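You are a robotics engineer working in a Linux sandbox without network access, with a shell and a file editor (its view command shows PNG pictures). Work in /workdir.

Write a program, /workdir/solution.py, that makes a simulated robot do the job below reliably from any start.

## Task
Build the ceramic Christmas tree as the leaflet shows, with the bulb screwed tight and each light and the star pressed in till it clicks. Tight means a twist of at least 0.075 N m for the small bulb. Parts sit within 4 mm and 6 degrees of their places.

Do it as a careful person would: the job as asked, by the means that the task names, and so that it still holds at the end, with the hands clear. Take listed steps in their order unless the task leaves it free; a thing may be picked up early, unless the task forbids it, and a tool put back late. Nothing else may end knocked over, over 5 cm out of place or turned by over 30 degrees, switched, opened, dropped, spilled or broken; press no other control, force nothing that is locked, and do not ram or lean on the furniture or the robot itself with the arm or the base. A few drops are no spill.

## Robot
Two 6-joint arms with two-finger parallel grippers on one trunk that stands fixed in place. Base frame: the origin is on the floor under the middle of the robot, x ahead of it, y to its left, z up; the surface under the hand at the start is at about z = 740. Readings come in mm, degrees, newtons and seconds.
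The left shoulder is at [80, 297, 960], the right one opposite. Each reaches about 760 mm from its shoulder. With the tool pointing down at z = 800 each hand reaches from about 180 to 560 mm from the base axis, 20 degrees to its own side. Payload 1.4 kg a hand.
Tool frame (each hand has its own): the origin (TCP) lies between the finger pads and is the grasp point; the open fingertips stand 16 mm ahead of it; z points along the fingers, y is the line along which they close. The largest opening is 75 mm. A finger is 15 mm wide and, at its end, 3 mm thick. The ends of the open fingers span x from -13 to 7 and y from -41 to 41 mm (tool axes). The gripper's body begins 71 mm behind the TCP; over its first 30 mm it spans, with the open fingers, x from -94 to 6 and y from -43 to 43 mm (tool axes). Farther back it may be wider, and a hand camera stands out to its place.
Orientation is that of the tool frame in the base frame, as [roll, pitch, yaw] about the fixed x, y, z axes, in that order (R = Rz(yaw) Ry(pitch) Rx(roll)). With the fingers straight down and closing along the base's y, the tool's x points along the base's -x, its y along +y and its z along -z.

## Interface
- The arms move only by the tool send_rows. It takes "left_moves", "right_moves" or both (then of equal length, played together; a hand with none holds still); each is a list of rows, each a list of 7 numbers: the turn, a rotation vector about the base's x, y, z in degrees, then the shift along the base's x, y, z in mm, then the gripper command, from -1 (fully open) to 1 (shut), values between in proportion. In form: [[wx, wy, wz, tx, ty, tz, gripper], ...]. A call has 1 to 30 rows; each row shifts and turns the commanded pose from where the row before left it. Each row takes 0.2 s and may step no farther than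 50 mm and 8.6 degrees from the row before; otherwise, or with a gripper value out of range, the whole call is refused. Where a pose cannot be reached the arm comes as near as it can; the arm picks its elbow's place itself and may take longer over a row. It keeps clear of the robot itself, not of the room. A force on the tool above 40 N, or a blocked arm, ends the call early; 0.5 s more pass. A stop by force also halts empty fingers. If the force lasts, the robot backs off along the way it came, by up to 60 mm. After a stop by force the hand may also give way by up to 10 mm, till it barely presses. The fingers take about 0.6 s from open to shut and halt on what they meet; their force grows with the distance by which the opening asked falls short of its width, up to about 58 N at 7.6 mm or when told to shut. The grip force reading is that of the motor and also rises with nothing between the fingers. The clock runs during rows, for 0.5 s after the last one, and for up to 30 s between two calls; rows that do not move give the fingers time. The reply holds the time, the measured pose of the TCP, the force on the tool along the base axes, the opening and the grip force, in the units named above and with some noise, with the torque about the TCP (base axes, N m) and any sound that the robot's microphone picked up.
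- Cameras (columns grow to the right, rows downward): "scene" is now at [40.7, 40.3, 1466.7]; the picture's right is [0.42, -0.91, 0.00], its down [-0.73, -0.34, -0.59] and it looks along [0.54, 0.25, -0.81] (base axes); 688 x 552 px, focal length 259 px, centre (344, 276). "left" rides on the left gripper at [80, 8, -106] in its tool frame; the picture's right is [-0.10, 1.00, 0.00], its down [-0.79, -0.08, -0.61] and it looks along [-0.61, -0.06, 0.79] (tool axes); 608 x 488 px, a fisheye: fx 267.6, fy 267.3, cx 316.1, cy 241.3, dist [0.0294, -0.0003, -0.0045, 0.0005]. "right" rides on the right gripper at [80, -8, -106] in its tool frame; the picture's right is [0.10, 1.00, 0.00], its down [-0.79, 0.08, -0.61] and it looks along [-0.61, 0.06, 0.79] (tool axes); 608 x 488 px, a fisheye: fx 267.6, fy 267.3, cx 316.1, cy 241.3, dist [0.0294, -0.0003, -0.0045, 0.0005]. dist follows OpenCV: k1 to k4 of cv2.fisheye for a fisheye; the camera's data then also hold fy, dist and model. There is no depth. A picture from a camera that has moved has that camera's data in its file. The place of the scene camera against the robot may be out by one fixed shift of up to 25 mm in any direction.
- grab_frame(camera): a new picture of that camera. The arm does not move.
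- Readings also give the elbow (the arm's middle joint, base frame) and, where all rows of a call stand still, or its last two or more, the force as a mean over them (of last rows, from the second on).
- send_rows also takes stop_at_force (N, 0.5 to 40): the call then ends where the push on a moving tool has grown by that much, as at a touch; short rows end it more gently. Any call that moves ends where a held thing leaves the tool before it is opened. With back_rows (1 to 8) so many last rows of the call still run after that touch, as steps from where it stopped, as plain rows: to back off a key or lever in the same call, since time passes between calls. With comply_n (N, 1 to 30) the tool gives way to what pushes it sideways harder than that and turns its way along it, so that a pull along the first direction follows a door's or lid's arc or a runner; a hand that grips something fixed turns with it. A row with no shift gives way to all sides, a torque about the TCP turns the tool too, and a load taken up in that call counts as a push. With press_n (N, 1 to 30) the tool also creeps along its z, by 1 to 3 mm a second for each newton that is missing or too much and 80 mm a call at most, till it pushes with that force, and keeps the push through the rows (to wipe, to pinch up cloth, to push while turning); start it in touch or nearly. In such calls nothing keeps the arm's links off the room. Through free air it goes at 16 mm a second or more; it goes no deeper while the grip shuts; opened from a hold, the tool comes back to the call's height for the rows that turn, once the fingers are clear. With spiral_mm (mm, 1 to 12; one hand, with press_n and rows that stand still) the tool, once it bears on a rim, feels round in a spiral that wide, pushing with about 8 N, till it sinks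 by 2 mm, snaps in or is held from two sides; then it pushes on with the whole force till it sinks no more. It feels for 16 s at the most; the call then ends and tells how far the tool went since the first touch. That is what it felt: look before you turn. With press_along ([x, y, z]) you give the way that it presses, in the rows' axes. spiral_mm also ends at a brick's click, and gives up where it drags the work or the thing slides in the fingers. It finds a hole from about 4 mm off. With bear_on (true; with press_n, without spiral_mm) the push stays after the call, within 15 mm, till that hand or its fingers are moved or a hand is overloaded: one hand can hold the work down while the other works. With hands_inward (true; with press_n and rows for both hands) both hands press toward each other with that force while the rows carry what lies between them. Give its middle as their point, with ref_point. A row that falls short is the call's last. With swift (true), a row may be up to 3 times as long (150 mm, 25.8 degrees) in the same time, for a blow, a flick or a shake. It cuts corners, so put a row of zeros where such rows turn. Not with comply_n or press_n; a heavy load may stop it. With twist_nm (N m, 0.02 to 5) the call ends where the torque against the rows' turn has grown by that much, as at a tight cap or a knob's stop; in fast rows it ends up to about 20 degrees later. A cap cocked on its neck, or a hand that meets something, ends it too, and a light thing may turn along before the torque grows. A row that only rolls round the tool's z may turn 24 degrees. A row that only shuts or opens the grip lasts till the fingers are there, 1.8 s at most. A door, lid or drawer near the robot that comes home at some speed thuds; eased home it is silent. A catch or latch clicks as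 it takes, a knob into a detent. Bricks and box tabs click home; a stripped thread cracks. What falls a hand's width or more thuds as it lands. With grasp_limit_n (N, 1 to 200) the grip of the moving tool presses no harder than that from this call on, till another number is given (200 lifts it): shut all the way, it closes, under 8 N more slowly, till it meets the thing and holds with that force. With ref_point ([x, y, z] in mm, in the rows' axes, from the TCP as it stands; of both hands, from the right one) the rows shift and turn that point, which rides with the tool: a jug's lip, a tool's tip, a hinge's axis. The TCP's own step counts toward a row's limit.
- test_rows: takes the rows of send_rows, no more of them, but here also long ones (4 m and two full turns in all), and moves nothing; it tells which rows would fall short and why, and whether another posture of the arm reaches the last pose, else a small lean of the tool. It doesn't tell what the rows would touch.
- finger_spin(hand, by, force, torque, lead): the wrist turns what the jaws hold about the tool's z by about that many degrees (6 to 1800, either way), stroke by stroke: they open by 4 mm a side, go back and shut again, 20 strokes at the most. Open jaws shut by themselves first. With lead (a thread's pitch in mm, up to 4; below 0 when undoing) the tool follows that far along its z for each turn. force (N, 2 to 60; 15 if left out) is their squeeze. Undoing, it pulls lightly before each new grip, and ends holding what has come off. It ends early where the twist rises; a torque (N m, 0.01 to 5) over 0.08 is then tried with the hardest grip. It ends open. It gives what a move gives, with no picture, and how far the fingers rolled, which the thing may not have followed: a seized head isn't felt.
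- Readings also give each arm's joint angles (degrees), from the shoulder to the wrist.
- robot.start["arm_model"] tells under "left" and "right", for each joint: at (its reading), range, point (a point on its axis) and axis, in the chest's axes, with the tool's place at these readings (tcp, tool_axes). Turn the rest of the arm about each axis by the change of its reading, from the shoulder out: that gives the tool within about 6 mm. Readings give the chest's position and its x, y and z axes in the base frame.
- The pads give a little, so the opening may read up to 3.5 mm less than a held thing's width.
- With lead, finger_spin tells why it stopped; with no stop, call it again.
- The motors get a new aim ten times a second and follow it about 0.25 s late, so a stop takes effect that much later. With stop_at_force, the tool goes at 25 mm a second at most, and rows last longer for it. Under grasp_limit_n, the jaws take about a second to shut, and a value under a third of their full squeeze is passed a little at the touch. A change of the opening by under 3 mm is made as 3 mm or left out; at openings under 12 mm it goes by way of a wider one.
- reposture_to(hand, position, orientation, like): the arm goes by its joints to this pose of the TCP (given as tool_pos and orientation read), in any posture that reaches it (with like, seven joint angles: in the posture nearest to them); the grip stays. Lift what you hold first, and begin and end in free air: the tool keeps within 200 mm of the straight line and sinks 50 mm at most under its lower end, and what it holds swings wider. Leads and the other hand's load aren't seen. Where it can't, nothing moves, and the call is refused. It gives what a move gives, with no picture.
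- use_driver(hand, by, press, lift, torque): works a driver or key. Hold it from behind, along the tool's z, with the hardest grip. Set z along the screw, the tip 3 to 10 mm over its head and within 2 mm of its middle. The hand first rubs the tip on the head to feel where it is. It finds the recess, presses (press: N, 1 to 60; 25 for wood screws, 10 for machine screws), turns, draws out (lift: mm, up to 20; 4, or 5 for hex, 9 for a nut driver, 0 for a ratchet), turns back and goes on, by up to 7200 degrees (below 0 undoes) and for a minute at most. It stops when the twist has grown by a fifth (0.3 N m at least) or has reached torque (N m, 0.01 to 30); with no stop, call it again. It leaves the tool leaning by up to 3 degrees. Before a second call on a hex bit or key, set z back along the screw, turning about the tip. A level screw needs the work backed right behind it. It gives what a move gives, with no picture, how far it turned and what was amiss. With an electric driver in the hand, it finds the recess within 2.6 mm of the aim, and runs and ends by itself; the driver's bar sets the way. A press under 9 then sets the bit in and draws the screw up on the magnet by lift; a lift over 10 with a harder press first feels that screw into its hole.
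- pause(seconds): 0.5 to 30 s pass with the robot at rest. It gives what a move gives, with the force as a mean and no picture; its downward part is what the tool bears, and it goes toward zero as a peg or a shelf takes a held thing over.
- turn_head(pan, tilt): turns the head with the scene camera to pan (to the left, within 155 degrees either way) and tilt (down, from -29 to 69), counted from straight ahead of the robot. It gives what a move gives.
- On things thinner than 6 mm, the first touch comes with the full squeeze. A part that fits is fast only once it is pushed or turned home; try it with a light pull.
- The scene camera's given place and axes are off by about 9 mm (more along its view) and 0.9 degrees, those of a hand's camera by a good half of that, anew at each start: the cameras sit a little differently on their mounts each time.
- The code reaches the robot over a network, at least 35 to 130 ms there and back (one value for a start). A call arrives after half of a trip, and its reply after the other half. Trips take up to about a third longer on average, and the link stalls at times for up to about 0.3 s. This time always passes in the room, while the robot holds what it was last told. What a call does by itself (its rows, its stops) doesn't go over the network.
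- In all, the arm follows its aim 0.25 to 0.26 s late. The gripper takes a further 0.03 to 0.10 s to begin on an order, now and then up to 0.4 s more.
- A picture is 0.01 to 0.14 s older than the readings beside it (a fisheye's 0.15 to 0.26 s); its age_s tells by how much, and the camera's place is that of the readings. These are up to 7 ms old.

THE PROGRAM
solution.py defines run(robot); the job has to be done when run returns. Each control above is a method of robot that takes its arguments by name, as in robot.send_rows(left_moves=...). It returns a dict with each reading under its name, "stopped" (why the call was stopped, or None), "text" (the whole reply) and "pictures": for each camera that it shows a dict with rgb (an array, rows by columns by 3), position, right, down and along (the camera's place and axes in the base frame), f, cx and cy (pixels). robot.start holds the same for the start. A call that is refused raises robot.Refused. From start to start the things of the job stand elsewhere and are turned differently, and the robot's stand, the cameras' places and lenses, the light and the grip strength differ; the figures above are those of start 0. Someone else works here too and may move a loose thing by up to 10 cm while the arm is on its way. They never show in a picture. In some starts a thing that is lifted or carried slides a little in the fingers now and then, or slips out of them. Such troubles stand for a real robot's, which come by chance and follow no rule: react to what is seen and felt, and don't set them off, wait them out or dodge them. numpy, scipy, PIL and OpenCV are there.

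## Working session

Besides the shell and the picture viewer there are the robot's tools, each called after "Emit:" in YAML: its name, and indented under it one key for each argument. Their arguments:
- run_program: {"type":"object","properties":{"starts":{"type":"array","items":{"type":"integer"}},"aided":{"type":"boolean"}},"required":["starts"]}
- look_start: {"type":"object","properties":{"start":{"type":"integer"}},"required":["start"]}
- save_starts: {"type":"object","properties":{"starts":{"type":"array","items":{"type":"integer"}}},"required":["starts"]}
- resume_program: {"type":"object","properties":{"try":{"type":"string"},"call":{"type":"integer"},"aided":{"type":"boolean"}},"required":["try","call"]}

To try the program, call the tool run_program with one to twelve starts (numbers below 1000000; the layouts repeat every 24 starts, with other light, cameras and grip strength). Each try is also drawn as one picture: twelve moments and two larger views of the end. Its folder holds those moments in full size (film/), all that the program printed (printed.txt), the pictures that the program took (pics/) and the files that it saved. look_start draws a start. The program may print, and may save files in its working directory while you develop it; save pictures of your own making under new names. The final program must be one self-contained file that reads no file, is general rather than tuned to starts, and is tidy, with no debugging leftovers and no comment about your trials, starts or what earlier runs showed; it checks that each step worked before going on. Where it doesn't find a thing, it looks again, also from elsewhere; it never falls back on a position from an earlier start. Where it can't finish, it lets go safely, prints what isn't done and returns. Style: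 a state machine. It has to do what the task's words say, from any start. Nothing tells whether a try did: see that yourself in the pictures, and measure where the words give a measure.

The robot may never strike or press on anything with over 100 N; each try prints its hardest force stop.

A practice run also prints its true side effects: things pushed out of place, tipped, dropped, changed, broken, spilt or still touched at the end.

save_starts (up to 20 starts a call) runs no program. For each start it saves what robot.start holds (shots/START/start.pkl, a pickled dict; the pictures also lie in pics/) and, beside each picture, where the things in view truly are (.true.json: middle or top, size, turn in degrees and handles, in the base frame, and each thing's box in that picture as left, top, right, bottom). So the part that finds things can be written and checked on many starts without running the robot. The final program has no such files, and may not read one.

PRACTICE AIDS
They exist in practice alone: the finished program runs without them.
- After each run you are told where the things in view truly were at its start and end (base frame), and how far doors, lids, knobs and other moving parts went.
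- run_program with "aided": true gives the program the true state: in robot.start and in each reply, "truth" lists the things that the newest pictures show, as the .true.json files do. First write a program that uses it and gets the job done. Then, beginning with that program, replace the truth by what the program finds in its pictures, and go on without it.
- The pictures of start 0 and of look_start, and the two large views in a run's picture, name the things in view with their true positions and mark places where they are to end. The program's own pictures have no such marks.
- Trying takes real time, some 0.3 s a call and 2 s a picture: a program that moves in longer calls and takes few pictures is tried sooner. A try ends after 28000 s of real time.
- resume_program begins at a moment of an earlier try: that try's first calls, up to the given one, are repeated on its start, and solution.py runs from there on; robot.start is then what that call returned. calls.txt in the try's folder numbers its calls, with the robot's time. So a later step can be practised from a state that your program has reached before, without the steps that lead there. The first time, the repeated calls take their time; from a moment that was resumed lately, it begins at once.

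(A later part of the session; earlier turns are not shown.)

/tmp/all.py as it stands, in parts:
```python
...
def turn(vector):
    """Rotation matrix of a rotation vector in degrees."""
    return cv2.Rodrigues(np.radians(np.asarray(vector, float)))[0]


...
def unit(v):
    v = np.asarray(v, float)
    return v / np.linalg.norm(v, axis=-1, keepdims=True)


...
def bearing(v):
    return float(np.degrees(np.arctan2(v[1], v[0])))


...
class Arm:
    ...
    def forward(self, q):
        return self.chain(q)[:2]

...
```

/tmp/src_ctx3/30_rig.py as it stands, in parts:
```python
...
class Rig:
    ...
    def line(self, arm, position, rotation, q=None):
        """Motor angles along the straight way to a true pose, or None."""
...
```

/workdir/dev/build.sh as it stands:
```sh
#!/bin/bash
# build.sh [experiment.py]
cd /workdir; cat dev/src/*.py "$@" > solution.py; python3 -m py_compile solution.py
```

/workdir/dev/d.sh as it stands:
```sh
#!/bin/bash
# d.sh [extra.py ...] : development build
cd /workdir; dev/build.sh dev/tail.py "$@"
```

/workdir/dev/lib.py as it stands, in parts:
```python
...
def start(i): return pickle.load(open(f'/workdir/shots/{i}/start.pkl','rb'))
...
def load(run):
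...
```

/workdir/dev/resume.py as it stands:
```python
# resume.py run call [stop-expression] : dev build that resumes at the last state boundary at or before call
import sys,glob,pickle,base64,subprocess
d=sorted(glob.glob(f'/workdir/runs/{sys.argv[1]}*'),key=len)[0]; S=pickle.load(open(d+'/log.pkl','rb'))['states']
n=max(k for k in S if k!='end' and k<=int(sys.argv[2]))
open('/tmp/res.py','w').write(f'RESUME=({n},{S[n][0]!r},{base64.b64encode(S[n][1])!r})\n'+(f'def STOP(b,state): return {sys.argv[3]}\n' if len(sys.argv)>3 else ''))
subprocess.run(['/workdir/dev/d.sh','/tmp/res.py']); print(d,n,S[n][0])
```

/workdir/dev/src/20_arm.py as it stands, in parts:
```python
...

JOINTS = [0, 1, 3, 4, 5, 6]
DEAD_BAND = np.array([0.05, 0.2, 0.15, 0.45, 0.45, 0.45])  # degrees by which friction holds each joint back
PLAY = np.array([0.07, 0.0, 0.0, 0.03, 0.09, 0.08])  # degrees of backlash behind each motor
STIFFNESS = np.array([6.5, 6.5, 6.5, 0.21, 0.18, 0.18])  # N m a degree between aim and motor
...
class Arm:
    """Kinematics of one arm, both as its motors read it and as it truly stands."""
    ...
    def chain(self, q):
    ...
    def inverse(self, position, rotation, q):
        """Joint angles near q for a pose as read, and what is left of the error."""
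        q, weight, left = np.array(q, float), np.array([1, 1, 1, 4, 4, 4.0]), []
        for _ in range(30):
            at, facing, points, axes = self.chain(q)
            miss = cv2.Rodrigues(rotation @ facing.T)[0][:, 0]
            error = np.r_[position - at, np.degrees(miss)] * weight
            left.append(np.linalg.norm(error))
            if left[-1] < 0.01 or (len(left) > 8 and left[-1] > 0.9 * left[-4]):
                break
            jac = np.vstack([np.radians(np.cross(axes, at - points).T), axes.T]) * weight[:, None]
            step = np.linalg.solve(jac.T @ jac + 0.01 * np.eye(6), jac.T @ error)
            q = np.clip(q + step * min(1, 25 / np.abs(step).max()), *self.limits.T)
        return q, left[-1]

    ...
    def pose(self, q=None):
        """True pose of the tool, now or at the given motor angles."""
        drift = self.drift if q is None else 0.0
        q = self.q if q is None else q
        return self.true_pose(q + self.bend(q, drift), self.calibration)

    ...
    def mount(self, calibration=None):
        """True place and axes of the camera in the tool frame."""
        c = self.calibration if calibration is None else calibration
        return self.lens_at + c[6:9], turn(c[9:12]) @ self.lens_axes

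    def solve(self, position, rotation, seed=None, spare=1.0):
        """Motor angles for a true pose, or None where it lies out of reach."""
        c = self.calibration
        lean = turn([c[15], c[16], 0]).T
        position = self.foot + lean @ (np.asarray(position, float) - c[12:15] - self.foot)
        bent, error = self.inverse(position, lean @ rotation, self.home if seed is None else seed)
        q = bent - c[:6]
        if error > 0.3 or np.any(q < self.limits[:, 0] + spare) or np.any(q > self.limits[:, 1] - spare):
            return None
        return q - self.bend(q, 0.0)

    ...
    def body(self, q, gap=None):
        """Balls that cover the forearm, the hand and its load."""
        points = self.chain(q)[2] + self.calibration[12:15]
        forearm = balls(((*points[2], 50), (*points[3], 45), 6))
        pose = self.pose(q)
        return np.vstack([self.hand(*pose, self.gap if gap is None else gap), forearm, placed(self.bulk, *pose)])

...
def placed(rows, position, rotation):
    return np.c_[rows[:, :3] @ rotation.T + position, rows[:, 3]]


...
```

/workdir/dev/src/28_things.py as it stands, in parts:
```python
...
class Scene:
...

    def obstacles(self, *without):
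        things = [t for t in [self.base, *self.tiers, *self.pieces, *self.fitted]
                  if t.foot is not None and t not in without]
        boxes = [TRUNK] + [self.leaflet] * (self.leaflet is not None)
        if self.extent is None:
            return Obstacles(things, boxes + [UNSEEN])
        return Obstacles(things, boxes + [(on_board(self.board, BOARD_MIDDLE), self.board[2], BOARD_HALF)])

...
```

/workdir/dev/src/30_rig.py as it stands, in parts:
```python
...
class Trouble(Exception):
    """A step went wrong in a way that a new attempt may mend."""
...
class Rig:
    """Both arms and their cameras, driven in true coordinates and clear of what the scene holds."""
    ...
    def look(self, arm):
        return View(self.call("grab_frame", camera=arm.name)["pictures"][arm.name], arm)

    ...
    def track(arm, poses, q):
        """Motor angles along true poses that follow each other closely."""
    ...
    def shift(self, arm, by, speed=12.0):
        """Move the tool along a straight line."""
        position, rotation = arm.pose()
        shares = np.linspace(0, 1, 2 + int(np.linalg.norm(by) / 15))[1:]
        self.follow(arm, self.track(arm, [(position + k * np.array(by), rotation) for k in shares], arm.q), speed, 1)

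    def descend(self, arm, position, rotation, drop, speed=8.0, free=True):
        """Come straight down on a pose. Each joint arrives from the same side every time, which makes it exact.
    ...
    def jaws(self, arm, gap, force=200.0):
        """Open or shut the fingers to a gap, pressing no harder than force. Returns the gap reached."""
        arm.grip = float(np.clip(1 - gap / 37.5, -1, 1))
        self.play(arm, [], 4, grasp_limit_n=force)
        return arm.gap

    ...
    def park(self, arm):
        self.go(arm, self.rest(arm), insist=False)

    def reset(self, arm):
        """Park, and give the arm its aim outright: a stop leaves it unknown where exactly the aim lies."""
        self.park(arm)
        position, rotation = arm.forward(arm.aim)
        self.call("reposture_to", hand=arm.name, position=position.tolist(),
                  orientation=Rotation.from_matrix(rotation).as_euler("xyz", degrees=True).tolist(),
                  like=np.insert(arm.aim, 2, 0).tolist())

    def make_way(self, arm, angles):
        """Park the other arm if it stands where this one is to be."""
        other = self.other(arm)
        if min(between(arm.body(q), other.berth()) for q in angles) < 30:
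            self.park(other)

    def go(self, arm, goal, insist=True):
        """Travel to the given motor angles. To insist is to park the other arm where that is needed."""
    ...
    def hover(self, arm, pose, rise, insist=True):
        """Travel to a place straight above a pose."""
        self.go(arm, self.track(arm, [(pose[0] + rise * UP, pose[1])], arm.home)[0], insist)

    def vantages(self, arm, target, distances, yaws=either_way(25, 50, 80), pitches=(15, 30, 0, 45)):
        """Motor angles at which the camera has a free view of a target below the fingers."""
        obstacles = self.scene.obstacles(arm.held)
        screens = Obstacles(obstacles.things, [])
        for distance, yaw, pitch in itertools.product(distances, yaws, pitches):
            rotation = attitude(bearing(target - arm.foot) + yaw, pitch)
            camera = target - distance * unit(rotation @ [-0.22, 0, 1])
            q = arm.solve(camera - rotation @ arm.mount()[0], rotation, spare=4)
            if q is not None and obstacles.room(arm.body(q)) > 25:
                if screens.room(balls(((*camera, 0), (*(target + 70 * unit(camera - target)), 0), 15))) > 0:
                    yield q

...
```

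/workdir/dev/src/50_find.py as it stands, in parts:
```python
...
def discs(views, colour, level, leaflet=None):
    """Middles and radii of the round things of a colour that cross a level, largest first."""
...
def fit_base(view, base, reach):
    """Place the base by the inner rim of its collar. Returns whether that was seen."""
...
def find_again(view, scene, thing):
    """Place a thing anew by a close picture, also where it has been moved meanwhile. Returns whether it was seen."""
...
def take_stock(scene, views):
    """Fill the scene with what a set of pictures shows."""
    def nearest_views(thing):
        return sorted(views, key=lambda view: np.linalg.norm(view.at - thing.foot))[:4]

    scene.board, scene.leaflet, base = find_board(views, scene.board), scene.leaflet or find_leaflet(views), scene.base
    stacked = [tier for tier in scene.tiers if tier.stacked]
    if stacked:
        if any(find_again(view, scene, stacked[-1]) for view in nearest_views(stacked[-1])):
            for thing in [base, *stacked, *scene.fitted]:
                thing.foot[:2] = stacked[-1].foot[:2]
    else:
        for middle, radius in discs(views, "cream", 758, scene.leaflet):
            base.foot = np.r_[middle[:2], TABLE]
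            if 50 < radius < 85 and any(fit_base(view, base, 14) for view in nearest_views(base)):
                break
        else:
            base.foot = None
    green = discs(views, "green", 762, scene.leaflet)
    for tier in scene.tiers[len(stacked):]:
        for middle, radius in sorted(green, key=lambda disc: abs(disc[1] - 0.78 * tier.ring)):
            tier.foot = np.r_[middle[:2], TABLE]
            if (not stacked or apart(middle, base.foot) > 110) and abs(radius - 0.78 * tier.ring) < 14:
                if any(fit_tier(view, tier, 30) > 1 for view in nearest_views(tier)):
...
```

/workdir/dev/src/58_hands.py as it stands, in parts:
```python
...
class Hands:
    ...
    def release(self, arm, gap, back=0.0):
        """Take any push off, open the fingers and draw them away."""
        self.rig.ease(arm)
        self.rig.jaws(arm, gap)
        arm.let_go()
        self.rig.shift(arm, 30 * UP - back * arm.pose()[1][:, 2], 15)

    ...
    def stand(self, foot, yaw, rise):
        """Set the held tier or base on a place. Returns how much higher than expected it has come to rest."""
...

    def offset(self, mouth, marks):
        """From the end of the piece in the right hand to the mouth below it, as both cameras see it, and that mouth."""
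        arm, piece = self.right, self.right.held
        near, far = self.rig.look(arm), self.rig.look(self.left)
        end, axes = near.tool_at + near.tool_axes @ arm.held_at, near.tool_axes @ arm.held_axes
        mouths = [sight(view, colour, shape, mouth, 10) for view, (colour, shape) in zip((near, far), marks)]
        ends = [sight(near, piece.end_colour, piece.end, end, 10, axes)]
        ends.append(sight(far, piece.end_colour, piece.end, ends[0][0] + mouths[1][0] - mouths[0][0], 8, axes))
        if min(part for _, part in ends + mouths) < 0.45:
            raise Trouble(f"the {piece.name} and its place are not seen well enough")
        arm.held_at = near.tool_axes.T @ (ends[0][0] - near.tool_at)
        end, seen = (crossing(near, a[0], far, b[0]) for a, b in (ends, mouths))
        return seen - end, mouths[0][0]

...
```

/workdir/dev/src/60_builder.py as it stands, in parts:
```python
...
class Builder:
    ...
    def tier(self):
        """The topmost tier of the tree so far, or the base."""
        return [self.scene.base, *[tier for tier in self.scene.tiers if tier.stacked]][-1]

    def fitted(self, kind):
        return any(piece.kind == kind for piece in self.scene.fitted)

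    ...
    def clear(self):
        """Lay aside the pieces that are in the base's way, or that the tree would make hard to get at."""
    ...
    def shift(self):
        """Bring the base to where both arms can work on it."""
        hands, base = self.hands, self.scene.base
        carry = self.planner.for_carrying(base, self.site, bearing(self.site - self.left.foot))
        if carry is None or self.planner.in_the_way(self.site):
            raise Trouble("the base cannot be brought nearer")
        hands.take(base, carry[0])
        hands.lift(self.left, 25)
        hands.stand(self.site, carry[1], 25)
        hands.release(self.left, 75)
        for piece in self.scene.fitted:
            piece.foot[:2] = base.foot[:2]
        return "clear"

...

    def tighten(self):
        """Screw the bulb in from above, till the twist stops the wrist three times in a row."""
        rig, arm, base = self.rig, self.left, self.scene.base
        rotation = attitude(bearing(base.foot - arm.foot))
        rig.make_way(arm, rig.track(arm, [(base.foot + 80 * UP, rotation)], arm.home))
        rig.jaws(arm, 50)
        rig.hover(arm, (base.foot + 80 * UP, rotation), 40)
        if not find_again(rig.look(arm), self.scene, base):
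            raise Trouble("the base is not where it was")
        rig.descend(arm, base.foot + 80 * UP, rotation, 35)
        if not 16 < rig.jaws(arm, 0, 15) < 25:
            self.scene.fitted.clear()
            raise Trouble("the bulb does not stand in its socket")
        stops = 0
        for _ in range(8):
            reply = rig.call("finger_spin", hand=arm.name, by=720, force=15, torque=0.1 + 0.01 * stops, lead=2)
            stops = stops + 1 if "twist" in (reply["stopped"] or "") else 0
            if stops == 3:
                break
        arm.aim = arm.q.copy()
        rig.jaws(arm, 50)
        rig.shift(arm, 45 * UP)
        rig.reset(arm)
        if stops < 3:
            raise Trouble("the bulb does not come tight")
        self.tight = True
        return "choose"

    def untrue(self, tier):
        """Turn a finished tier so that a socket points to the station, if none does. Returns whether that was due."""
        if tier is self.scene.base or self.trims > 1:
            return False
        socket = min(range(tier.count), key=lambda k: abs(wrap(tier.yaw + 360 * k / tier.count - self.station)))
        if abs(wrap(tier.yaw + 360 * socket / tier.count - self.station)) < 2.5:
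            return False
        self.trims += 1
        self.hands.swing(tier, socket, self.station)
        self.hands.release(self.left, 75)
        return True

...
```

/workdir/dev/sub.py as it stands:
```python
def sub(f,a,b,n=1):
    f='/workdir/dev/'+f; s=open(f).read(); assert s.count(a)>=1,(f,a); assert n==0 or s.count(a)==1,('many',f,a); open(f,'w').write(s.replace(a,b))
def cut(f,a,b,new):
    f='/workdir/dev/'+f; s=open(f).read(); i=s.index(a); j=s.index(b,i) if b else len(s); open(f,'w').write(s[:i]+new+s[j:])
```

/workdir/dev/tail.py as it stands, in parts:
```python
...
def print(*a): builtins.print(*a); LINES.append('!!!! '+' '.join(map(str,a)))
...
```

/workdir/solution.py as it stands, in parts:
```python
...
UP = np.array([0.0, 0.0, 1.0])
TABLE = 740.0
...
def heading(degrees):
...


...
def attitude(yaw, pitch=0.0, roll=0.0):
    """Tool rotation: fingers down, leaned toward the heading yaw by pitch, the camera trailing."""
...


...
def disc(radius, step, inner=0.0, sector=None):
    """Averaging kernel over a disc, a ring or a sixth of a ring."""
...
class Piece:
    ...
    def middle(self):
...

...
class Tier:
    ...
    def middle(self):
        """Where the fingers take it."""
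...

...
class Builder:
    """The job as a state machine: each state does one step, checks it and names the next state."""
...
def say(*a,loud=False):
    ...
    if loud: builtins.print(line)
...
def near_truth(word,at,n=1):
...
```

```bash
cd /workdir/dev; cat > t.py <<'E'
from sub import *
sub('src/20_arm.py','''            step = np.linalg.solve(jac.T @ jac + 0.01 * np.eye(6), jac.T @ error)
''','''            step = np.linalg.solve(jac.T @ jac + (0.002 + 0.05 * min(left[-1], 20)) * np.eye(6), jac.T @ error)
''')
sub('src/20_arm.py','''        if error > 0.3 or np.any(q < self.limits[:, 0] + spare) or np.any(q > self.limits[:, 1] - spare):
            return None
''','''        if error > 0.3 or q[2] < STRAIGHT + 4 * spare or np.any(np.abs(q - self.limits.T) < spare):
            return None
''')
E
cat > t2.py <<'E'
from plot import *
a=Arm('left',start(0)); print(a.limits)
for e in range(5,60,5):
    q=a.home.copy(); q[2]=e; P=a.chain(q)[2]; print(e,round(np.linalg.norm(P[3]-P[1]),1))
E
python3 t2.py
```

```text
[[-148.  173.]
 [ -88.  118.]
 [   2.  175.]
 [ -88.   88.]
 [   2.  178.]
 [-118.  118.]]
5 514.8
10 516.0
15 516.2
20 515.5
25 513.8
30 511.1
35 507.4
40 502.8
45 497.2
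50 490.7
55 483.2
```

```bash
cd /workdir/dev; cat > t.py <<'E'
from sub import *
sub('src/20_arm.py','''            step = np.linalg.solve(jac.T @ jac + 0.01 * np.eye(6), jac.T @ error)
''','''            step = np.linalg.solve(jac.T @ jac + (0.002 + 0.05 * min(left[-1], 20)) * np.eye(6), jac.T @ error)
''')
sub('src/20_arm.py','''        if error > 0.3 or np.any(q < self.limits[:, 0] + spare) or np.any(q > self.limits[:, 1] - spare):
            return None
''','''        margin = min((q - self.limits[:, 0]).min(), (self.limits[:, 1] - q).min(), (q[2] - STRAIGHT) / 4)
        if error > 0.3 or margin < spare:
            return None
''')
sub('src/20_arm.py','''JOINTS = [0, 1, 3, 4, 5, 6]
''','''JOINTS = [0, 1, 3, 4, 5, 6]
STRAIGHT = 17.0  # degrees at which the elbow is all but straight
''')
sub('src/20_arm.py','''        """Balls that cover the forearm, the hand and its load."""''','''        """Balls that cover the hand, its load and, last, the forearm."""''')
sub('src/20_arm.py','''forearm, placed(self.bulk, *pose)])''','''placed(self.bulk, *pose), forearm])''')
sub('src/30_rig.py','''arm.mount()[0], rotation, spare=4)''','''arm.mount()[0], rotation, spare=7)''')
sub('src/50_find.py','''        for middle, radius in discs(views, "cream", 758, scene.leaflet):
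            base.foot = np.r_[middle[:2], TABLE]
            if 50 < radius < 85 and any(fit_base(view, base, 14) for view in nearest_views(base)):
''','''        for middle, radius in sorted(discs(views, "cream", 758, scene.leaflet), key=lambda disc: abs(disc[1] - 68)):
            base.foot = np.r_[middle[:2], TABLE]
            if 45 < radius < 85 and middle[1] < 650 and any(fit_base(view, base, 16) for view in nearest_views(base)):
''')
E
python3 t.py; cat > ex/e18.py <<'E'

_call=Rig.call
def call(s,control,**a):
    r=_call(s,control,**a)
    if control=='finger_spin':
        arm=s.left; say('  spun',a['by'],arm.pose()[0],arm.pose()[1][:,2],arm.q,arm.gap,arm.force,r['left_wrist_torque'],loud=True); s.look(arm); s.look(s.right); say('   truth',near_truth('bulb',arm.pose()[0]),near_truth('base',arm.pose()[0]),loud=True)
    return r
Rig.call=call
_t=Builder.tighten
def tighten(s):
    b=s.scene.base; rig=s.rig; arm=s.right
    rotation=attitude(s.station+180,55); camera=b.foot+[0,0,70]+260*heading(s.station)+70*UP
    rig.go(arm,arm.solve(camera-rotation@arm.mount()[0],rotation))
    return _t(s)
Builder.tighten=tighten
E
python3 resume.py 040_start131 121 "state!='tighten'"; ./d.sh /tmp/res.py ex/e18.py 2>&1 || true; ./d.sh /tmp/res.py dev/ex/e18.py; tail -3 ../solution.py
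```

```text
/workdir/runs/040_start131 121 tighten
cat: ex/e18.py: No such file or directory
    rig.go(arm,arm.solve(camera-rotation@arm.mount()[0],rotation))
    return _t(s)
Builder.tighten=tighten
```

Emit:
resume_program:
  try: "040_start131"
  call: 121
  aided: true

```text
start 131: the program ran to its end; ended at 410 s after 34 calls; force stops 0; side effects: none; picture: runs/041_start131/film.png
truly, at the start (base frame, mm): tree base middle [412.0, 139.0, 763.0], turned -168.0 degrees; large tree tier middle [482.0, 360.0, 776.0], turned -29.0 degrees; middle tree tier middle [337.0, 530.0, 773.0], turned -48.0 degrees; small tree tier middle [529.0, 586.0, 781.0], turned -54.0 degrees; small bulb middle [532.0, -179.0, 751.0], turned -141.0 degrees; red peg light middle [267.0, -110.0, 746.0], turned 109.0 degrees; red peg light middle [288.0, 263.0, 746.0], turned -94.0 degrees; red peg light middle [414.0, -347.0, 746.0], turned -55.0 degrees; red peg light middle [542.0, -7.0, 746.0], turned 74.0 degrees; red peg light middle [248.0, -11.0, 746.0], turned 77.0 degrees; red peg light middle [541.0, 50.0, 746.0], turned -164.0 degrees; yellow peg light middle [593.0, 119.0, 746.0], turned 60.0 degrees; yellow peg light middle [271.0, -208.0, 746.0], turned 54.0 degrees; yellow peg light middle [293.0, -53.0, 746.0], turned -96.0 degrees; yellow peg light middle [372.0, -250.0, 746.0], turned -34.0 degrees; yellow peg light middle [430.0, 18.0, 746.0], turned -60.0 degrees
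truly, at the end (base frame, mm): tree base middle [412.0, 138.0, 763.0], turned -168.0 degrees; large tree tier middle [482.0, 360.0, 776.0], turned -29.0 degrees; middle tree tier middle [337.0, 530.0, 773.0], turned -48.0 degrees; small tree tier middle [529.0, 586.0, 781.0], turned -54.0 degrees; small bulb middle [412.0, 138.0, 802.0], turned -140.0 degrees; red peg light middle [267.0, -110.0, 746.0], turned 109.0 degrees; red peg light middle [288.0, 263.0, 746.0], turned -94.0 degrees; red peg light middle [414.0, -347.0, 746.0], turned -55.0 degrees; red peg light middle [542.0, -7.0, 746.0], turned 74.0 degrees; red peg light middle [248.0, -11.0, 746.0], turned 77.0 degrees; red peg light middle [541.0, 50.0, 746.0], turned -164.0 degrees; yellow peg light middle [593.0, 119.0, 746.0], turned 60.0 degrees; yellow peg light middle [271.0, -208.0, 746.0], turned 54.0 degrees; yellow peg light middle [293.0, -53.0, 746.0], turned -96.0 degrees; yellow peg light middle [430.0, 18.0, 746.0], turned -60.0 degrees; blue peg light middle [358.0, -195.0, 765.0], turned 20.0 degrees
 128   spun 720 [420.  126.3 830.7] [ 0.  0. -1.] [24.2 44.6 77.  60.6 93.  12.6] 32.8 [-0.6  0.4  0.2] [0.0, -0.04, 0.0]
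 130    truth [([412.0, 138.0, 805.0], -126.0, 0, [779.0, 830.0])] [([412.0, 138.0, 763.0], -168.0, 0, [740.0, 787.0])]
 131   spun 720 [416.7 131.1 836.3] [-0.  0. -1.] [18.9 35.4 91.4 56.3 93.3 83.2] 12.8 [ 0.1 -0.2  2.3] [0.03, -0.02, 0.0]
 133    truth [([412.0, 138.0, 803.0], -52.0, 0, [777.0, 828.0])] [([412.0, 138.0, 763.0], -168.0, 0, [740.0, 787.0])]
 134   spun 720 [414.1 132.7 843.3] [ 0.  0. -1.] [ 28.8  41.1  80.4  61.4  93.7 -31.1] 0.0 [-2.   1.1  0.2] [0.0, -0.03, 0.01]
 136    truth [([412.0, 138.0, 802.0], -140.0, 0, [776.0, 827.0])] [([412.0, 138.0, 763.0], -168.0, 0, [740.0, 787.0])]
 137   spun 720 [414.1 132.8 843.4] [ 0.  0. -1.] [ 28.8  41.   80.5  61.3  93.7 -31.2] 0.0 [-0.8  1.1 -0.1] [-0.02, -0.03, 0.01]
 139    truth [([412.0, 138.0, 802.0], -140.0, 0, [776.0, 827.0])] [([412.0, 138.0, 763.0], -168.0, 0, [740.0, 787.0])]
 140   spun 720 [414.2 132.7 843.4] [ 0.  0. -1.] [ 28.8  41.   80.5  61.3  93.7 -31.2] 0.0 [-0.6 -0.3  0.2] [0.02, -0.04, 0.02]
 142    truth [([412.0, 138.0, 802.0], -140.0, 0, [776.0, 827.0])] [([412.0, 138.0, 763.0], -168.0, 0, [740.0, 787.0])]
 143   spun 720 [414.2 132.7 843.4] [ 0.  0. -1.] [ 28.8  41.   80.5  61.3  93.7 -31.2] 0.0 [-1.1  0.7  0. ] [0.01, -0.02, 0.01]
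 145    truth [([412.0, 138.0, 802.0], -140.0, 0, [776.0, 827.0])] [([412.0, 138.0, 763.0], -168.0, 0, [740.0, 787.0])]
 146   spun 720 [414.3 132.7 843.4] [ 0.  0. -1.] [ 28.8  41.   80.4  61.3  93.7 -31.2] 0.0 [-1.   0.9 -0.9] [0.03, -0.04, 0.02]
 148    truth [([412.0, 138.0, 802.0], -140.0, 0, [776.0, 827.0])] [([412.0, 138.0, 763.0], -168.0, 0, [740.0, 787.0])]
 149   spun 720 [414.3 132.6 843.3] [ 0.  0. -1.] [ 28.8  41.1  80.4  61.3  93.7 -31.2] 0.0 [-1.2  0.   0.1] [0.02, -0.01, 0.0]
 151    truth [([412.0, 138.0, 802.0], -140.0, 0, [776.0, 827.0])] [([412.0, 138.0, 763.0], -168.0, 0, [740.0, 787.0])]
tighten: the bulb does not come tight
 155 end recover real 160 {'send_rows': (8, 13), 'grab_frame': (17, 27), 'finger_spin': (8, 119), 'reposture_to': (1, 0)}
```

```bash
cd /workdir/dev; cat > t.py <<'E'
from sub import *
cut('src/60_builder.py','    def tighten(self):','    def untrue','''    def tighten(self):
        """Screw the bulb in, a turn at a time, till the twist stops the wrist three times in a row."""
        stops = 0
        for _ in range(14):
            stops = stops + 1 if self.hands.screw(0.1 + 0.01 * stops) else 0
            if stops == 3:
                self.tight = True
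                self.rig.reset(self.left)
                return "choose"
        raise Trouble("the bulb does not come tight")

''')
sub('src/58_hands.py','''    def offset(self, mouth, marks):''','''    def screw(self, torque):
        """Take the bulb anew from above and give it a turn. Returns whether that was stopped by the given twist."""
        rig, arm, base = self.rig, self.left, self.scene.base
        rotation = attitude(bearing(base.foot - arm.foot))
        rig.make_way(arm, rig.track(arm, [(base.foot + 74 * UP, rotation)], arm.home))
        rig.hover(arm, (base.foot + 74 * UP, rotation), 50)
        rig.pin(arm)
        rig.jaws(arm, 50)
        if not find_again(rig.look(arm), self.scene, base):
            raise Trouble("the base is not where it was")
        self.scene.carry_along(base)
        rig.descend(arm, base.foot + 74 * UP, rotation, 40)
        if not 16 < rig.jaws(arm, 0, 15) < 25:
            self.scene.fitted.clear()
            raise Trouble("the bulb does not stand in its socket")
        reply = rig.call("finger_spin", hand=arm.name, by=360, force=15, torque=torque, lead=2)
        arm.aim = arm.q.copy()
        rig.jaws(arm, 50)
        rig.shift(arm, (base.foot[2] + 124 - arm.pose()[0][2]) * UP)
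        return "twist" in (reply["stopped"] or "")

    def offset(self, mouth, marks):''')
cut('src/30_rig.py','    def reset(self, arm):','        position, rotation = arm.forward(arm.aim)','''    def reset(self, arm):
        self.park(arm)
        self.pin(arm)

    def pin(self, arm):
        """Give the arm its aim outright: a stop or a spin leaves it unknown where exactly the aim lies."""
''')
sub('src/30_rig.py','''        """Move the tool along a straight line."""
        position, rotation = arm.pose()
''','''        """Move the tool along a straight line, which at the end of its reach bends toward the arm's foot."""
        position, rotation = arm.pose()
        ways = [by + back * unit(np.r_[(arm.foot - position)[:2], 0]) for back in (0, 8, 20, 40)]
        by = next((way for way in ways if arm.solve(position + way, rotation, arm.q) is not None), by)
''')
sub('src/30_rig.py','k * np.array(by), rotation','k * by, rotation')
sub('src/28_things.py','''    def obstacles(self, *without):''','''    def carry_along(self, tier):
        """The whole tree stands where this part of it does."""
        for thing in [self.base, *[tier for tier in self.tiers if tier.stacked], *self.fitted]:
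            thing.foot[:2] = tier.foot[:2]

    def obstacles(self, *without):''')
sub('src/50_find.py','''            for thing in [base, *stacked, *scene.fitted]:
                thing.foot[:2] = stacked[-1].foot[:2]
''','''            scene.carry_along(stacked[-1])
''')
sub('src/60_builder.py','''        hands.stand(self.site, carry[1], 25)
        hands.release(self.left, 75)
        for piece in self.scene.fitted:
            piece.foot[:2] = base.foot[:2]
''','''        if hands.stand(self.site, carry[1], 25) > 4:
            raise Trouble("the base does not stand flat")
        hands.release(self.left, 75)
        self.scene.carry_along(base)
''')
E
python3 t.py; cat > ex/e18.py <<'E'

_call=Rig.call
def call(s,control,**a):
    r=_call(s,control,**a)
    if control=='finger_spin':
        arm=s.left; say('  spun',a['by'],arm.pose()[0],arm.gap,[l for l in r['text'].split('\n') if 'rolled' in l or 'stopped' in l],loud=True); s.look(arm); say('   truth',near_truth('bulb',arm.pose()[0]),near_truth('base',arm.pose()[0]),loud=True)
    return r
Rig.call=call
E
./d.sh /tmp/res.py dev/ex/e18.py; grep -n "stand \[484.2" -B8 -A8 ../runs/040_start132/log.txt | cut -c1-200
```

```text
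68- 160   descend l at [529.  207.2 792.4] err [ 1.  -0.5  1.4] F [ 0.  -0.1  1.3]
69- 161   jaws l 0 -> 53.8 (52 N) F [-2.9  0.6  2.7]
70- 162   lift l gap 53.8 F [-0.1  0.  -9.6]
71- 164   descend l at [482.1 181.4 811.3] err [ 2.5 -1.3  2.2] F [ 0.5 -0.1 -7.4]
72- 165   descend l at [482.1 181.4 793.3] err [ 2.6 -0.1  2.4] F [-0.2  0.2 -6.9]
73- 166   drive l [0. 0. 0.] 1 at [489.4 179.6 787.3] F [ 1.5 -0.6  1.7] [([492.0, 169.0, 763.0], 160.0, 0, [740.0, 787.0])]
74- 167   drive l [0. 0. 0.] 3 at [489.2 179.6 786.8] F [ 1.5 -0.7  5.3] [([492.0, 169.0, 763.0], 160.0, 0, [740.0, 787.0])]
75- 168   drive l [0. 0. 0.] 0 at [489.9 179.2 786.8] F [-2.7  0.4 -0.5] [([492.0, 169.0, 763.0], 160.0, 0, [740.0, 787.0])]
76: 168   stand [484.2 180.8 740. ] high 2.9
77- 169   jaws l 75 -> 74.6 (0 N) F [-1.6 -0.6  0.8]
78- 170 == clear t 349.2 real 476
79- 170 == choose t 349.2 real 476
80- 170 == set_bulb t 349.2 real 476
81- 170  take bulb [ 404.3 -205.6  751. ] right 55 10 39.0
82- 172   again bulb True [ 402.3 -204.3  751. ] d [-1.9  1.3  0. ] yaw 46.4 -9.0 [([397.0, -216.0, 751.0], -15.0, 94, [736.0, 765.0])]
83- 173   jaws r 39 -> 39.0 (0 N) F [-2.1 -0.7  0.2]
84- 174   descend r at [ 401.8 -204.9  757.1] err [-0.2 -0.   0.6] F [-0.7  0.5  0.1]
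```

Emit:
resume_program:
  try: "040_start131"
  call: 121
  aided: true

```text
start 131: the program ran to its end; ended at 481 s after 64 calls; force stops 0; side effects: none; picture: runs/042_start131/film.png
truly, at the start (base frame, mm): tree base middle [412.0, 139.0, 763.0], turned -168.0 degrees; large tree tier middle [482.0, 360.0, 776.0], turned -29.0 degrees; middle tree tier middle [337.0, 530.0, 773.0], turned -48.0 degrees; small tree tier middle [529.0, 586.0, 781.0], turned -54.0 degrees; small bulb middle [532.0, -179.0, 751.0], turned -141.0 degrees; red peg light middle [267.0, -110.0, 746.0], turned 109.0 degrees; red peg light middle [288.0, 263.0, 746.0], turned -94.0 degrees; red peg light middle [414.0, -347.0, 746.0], turned -55.0 degrees; red peg light middle [542.0, -7.0, 746.0], turned 74.0 degrees; red peg light middle [248.0, -11.0, 746.0], turned 77.0 degrees; red peg light middle [541.0, 50.0, 746.0], turned -164.0 degrees; yellow peg light middle [593.0, 119.0, 746.0], turned 60.0 degrees; yellow peg light middle [271.0, -208.0, 746.0], turned 54.0 degrees; yellow peg light middle [293.0, -53.0, 746.0], turned -96.0 degrees; yellow peg light middle [372.0, -250.0, 746.0], turned -34.0 degrees; yellow peg light middle [430.0, 18.0, 746.0], turned -60.0 degrees
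truly, at the end (base frame, mm): tree base middle [413.0, 137.0, 763.0], turned -169.0 degrees; large tree tier middle [482.0, 360.0, 776.0], turned -29.0 degrees; middle tree tier middle [337.0, 530.0, 773.0], turned -48.0 degrees; small tree tier middle [529.0, 586.0, 781.0], turned -54.0 degrees; small bulb middle [413.0, 137.0, 802.0], turned -150.0 degrees; red peg light middle [267.0, -110.0, 746.0], turned 109.0 degrees; red peg light middle [288.0, 263.0, 746.0], turned -94.0 degrees; red peg light middle [414.0, -347.0, 746.0], turned -55.0 degrees; red peg light middle [542.0, -7.0, 746.0], turned 74.0 degrees; red peg light middle [248.0, -11.0, 746.0], turned 77.0 degrees; red peg light middle [541.0, 50.0, 746.0], turned -164.0 degrees; yellow peg light middle [593.0, 119.0, 746.0], turned 60.0 degrees; yellow peg light middle [271.0, -208.0, 746.0], turned 54.0 degrees; yellow peg light middle [293.0, -53.0, 746.0], turned -96.0 degrees; yellow peg light middle [372.0, -250.0, 746.0], turned -34.0 degrees; yellow peg light middle [430.0, 18.0, 746.0], turned -60.0 degrees
 130   spun 360 [419.7 127.2 817.6] 32.8 ['fingers rolled: 360.0']
 131    truth [([412.0, 138.0, 807.0], -124.0, 0, [782.0, 833.0])] [([412.0, 138.0, 763.0], -168.0, 0, [740.0, 787.0])]
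 140   spun 360 [419.3 128.4 817.4] 32.5 ['fingers rolled: 360.0']
 141    truth [([412.0, 138.0, 805.0], -97.0, 0, [779.0, 830.0])] [([412.0, 138.0, 763.0], -169.0, 0, [740.0, 787.0])]
 150   spun 360 [419.  127.9 816.2] 33.5 ['fingers rolled: 360.0']
 151    truth [([412.0, 138.0, 802.0], -84.0, 0, [777.0, 828.0])] [([412.0, 138.0, 763.0], -169.0, 0, [740.0, 787.0])]
 160   spun 360 [413.7 128.9 811.1] 32.8 ['fingers rolled: 35.0', 'stopped: the twist at the wrist rose to the torque asked for']
 161    truth [([412.0, 137.0, 802.0], -145.0, 0, [776.0, 827.0])] [([412.0, 137.0, 763.0], -169.0, 0, [740.0, 787.0])]
 170   spun 360 [414.4 129.6 811.2] 32.8 ['fingers rolled: 0.0', 'stopped: the twist at the wrist rose to the torque asked for']
 171    truth [([413.0, 137.0, 802.0], -150.0, 0, [776.0, 827.0])] [([413.0, 137.0, 763.0], -169.0, 0, [740.0, 787.0])]
 180   spun 360 [414.6 129.2 811.9] 32.8 ['fingers rolled: 0.0', 'stopped: the twist at the wrist rose to the torque asked for']
 181    truth [([413.0, 137.0, 802.0], -150.0, 0, [776.0, 827.0])] [([413.0, 137.0, 763.0], -169.0, 0, [740.0, 787.0])]
 185 end choose real 230 {'send_rows': (39, 64), 'reposture_to': (7, 4), 'grab_frame': (12, 22), 'finger_spin': (6, 139)}
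```

```bash
cd /workdir/dev; cat > ex/stop0.py <<'E'

def STOP(b,state): return state=='plan' or len(b.troubles)>3
E
./d.sh dev/ex/stop0.py
```

```text
(no output)
```

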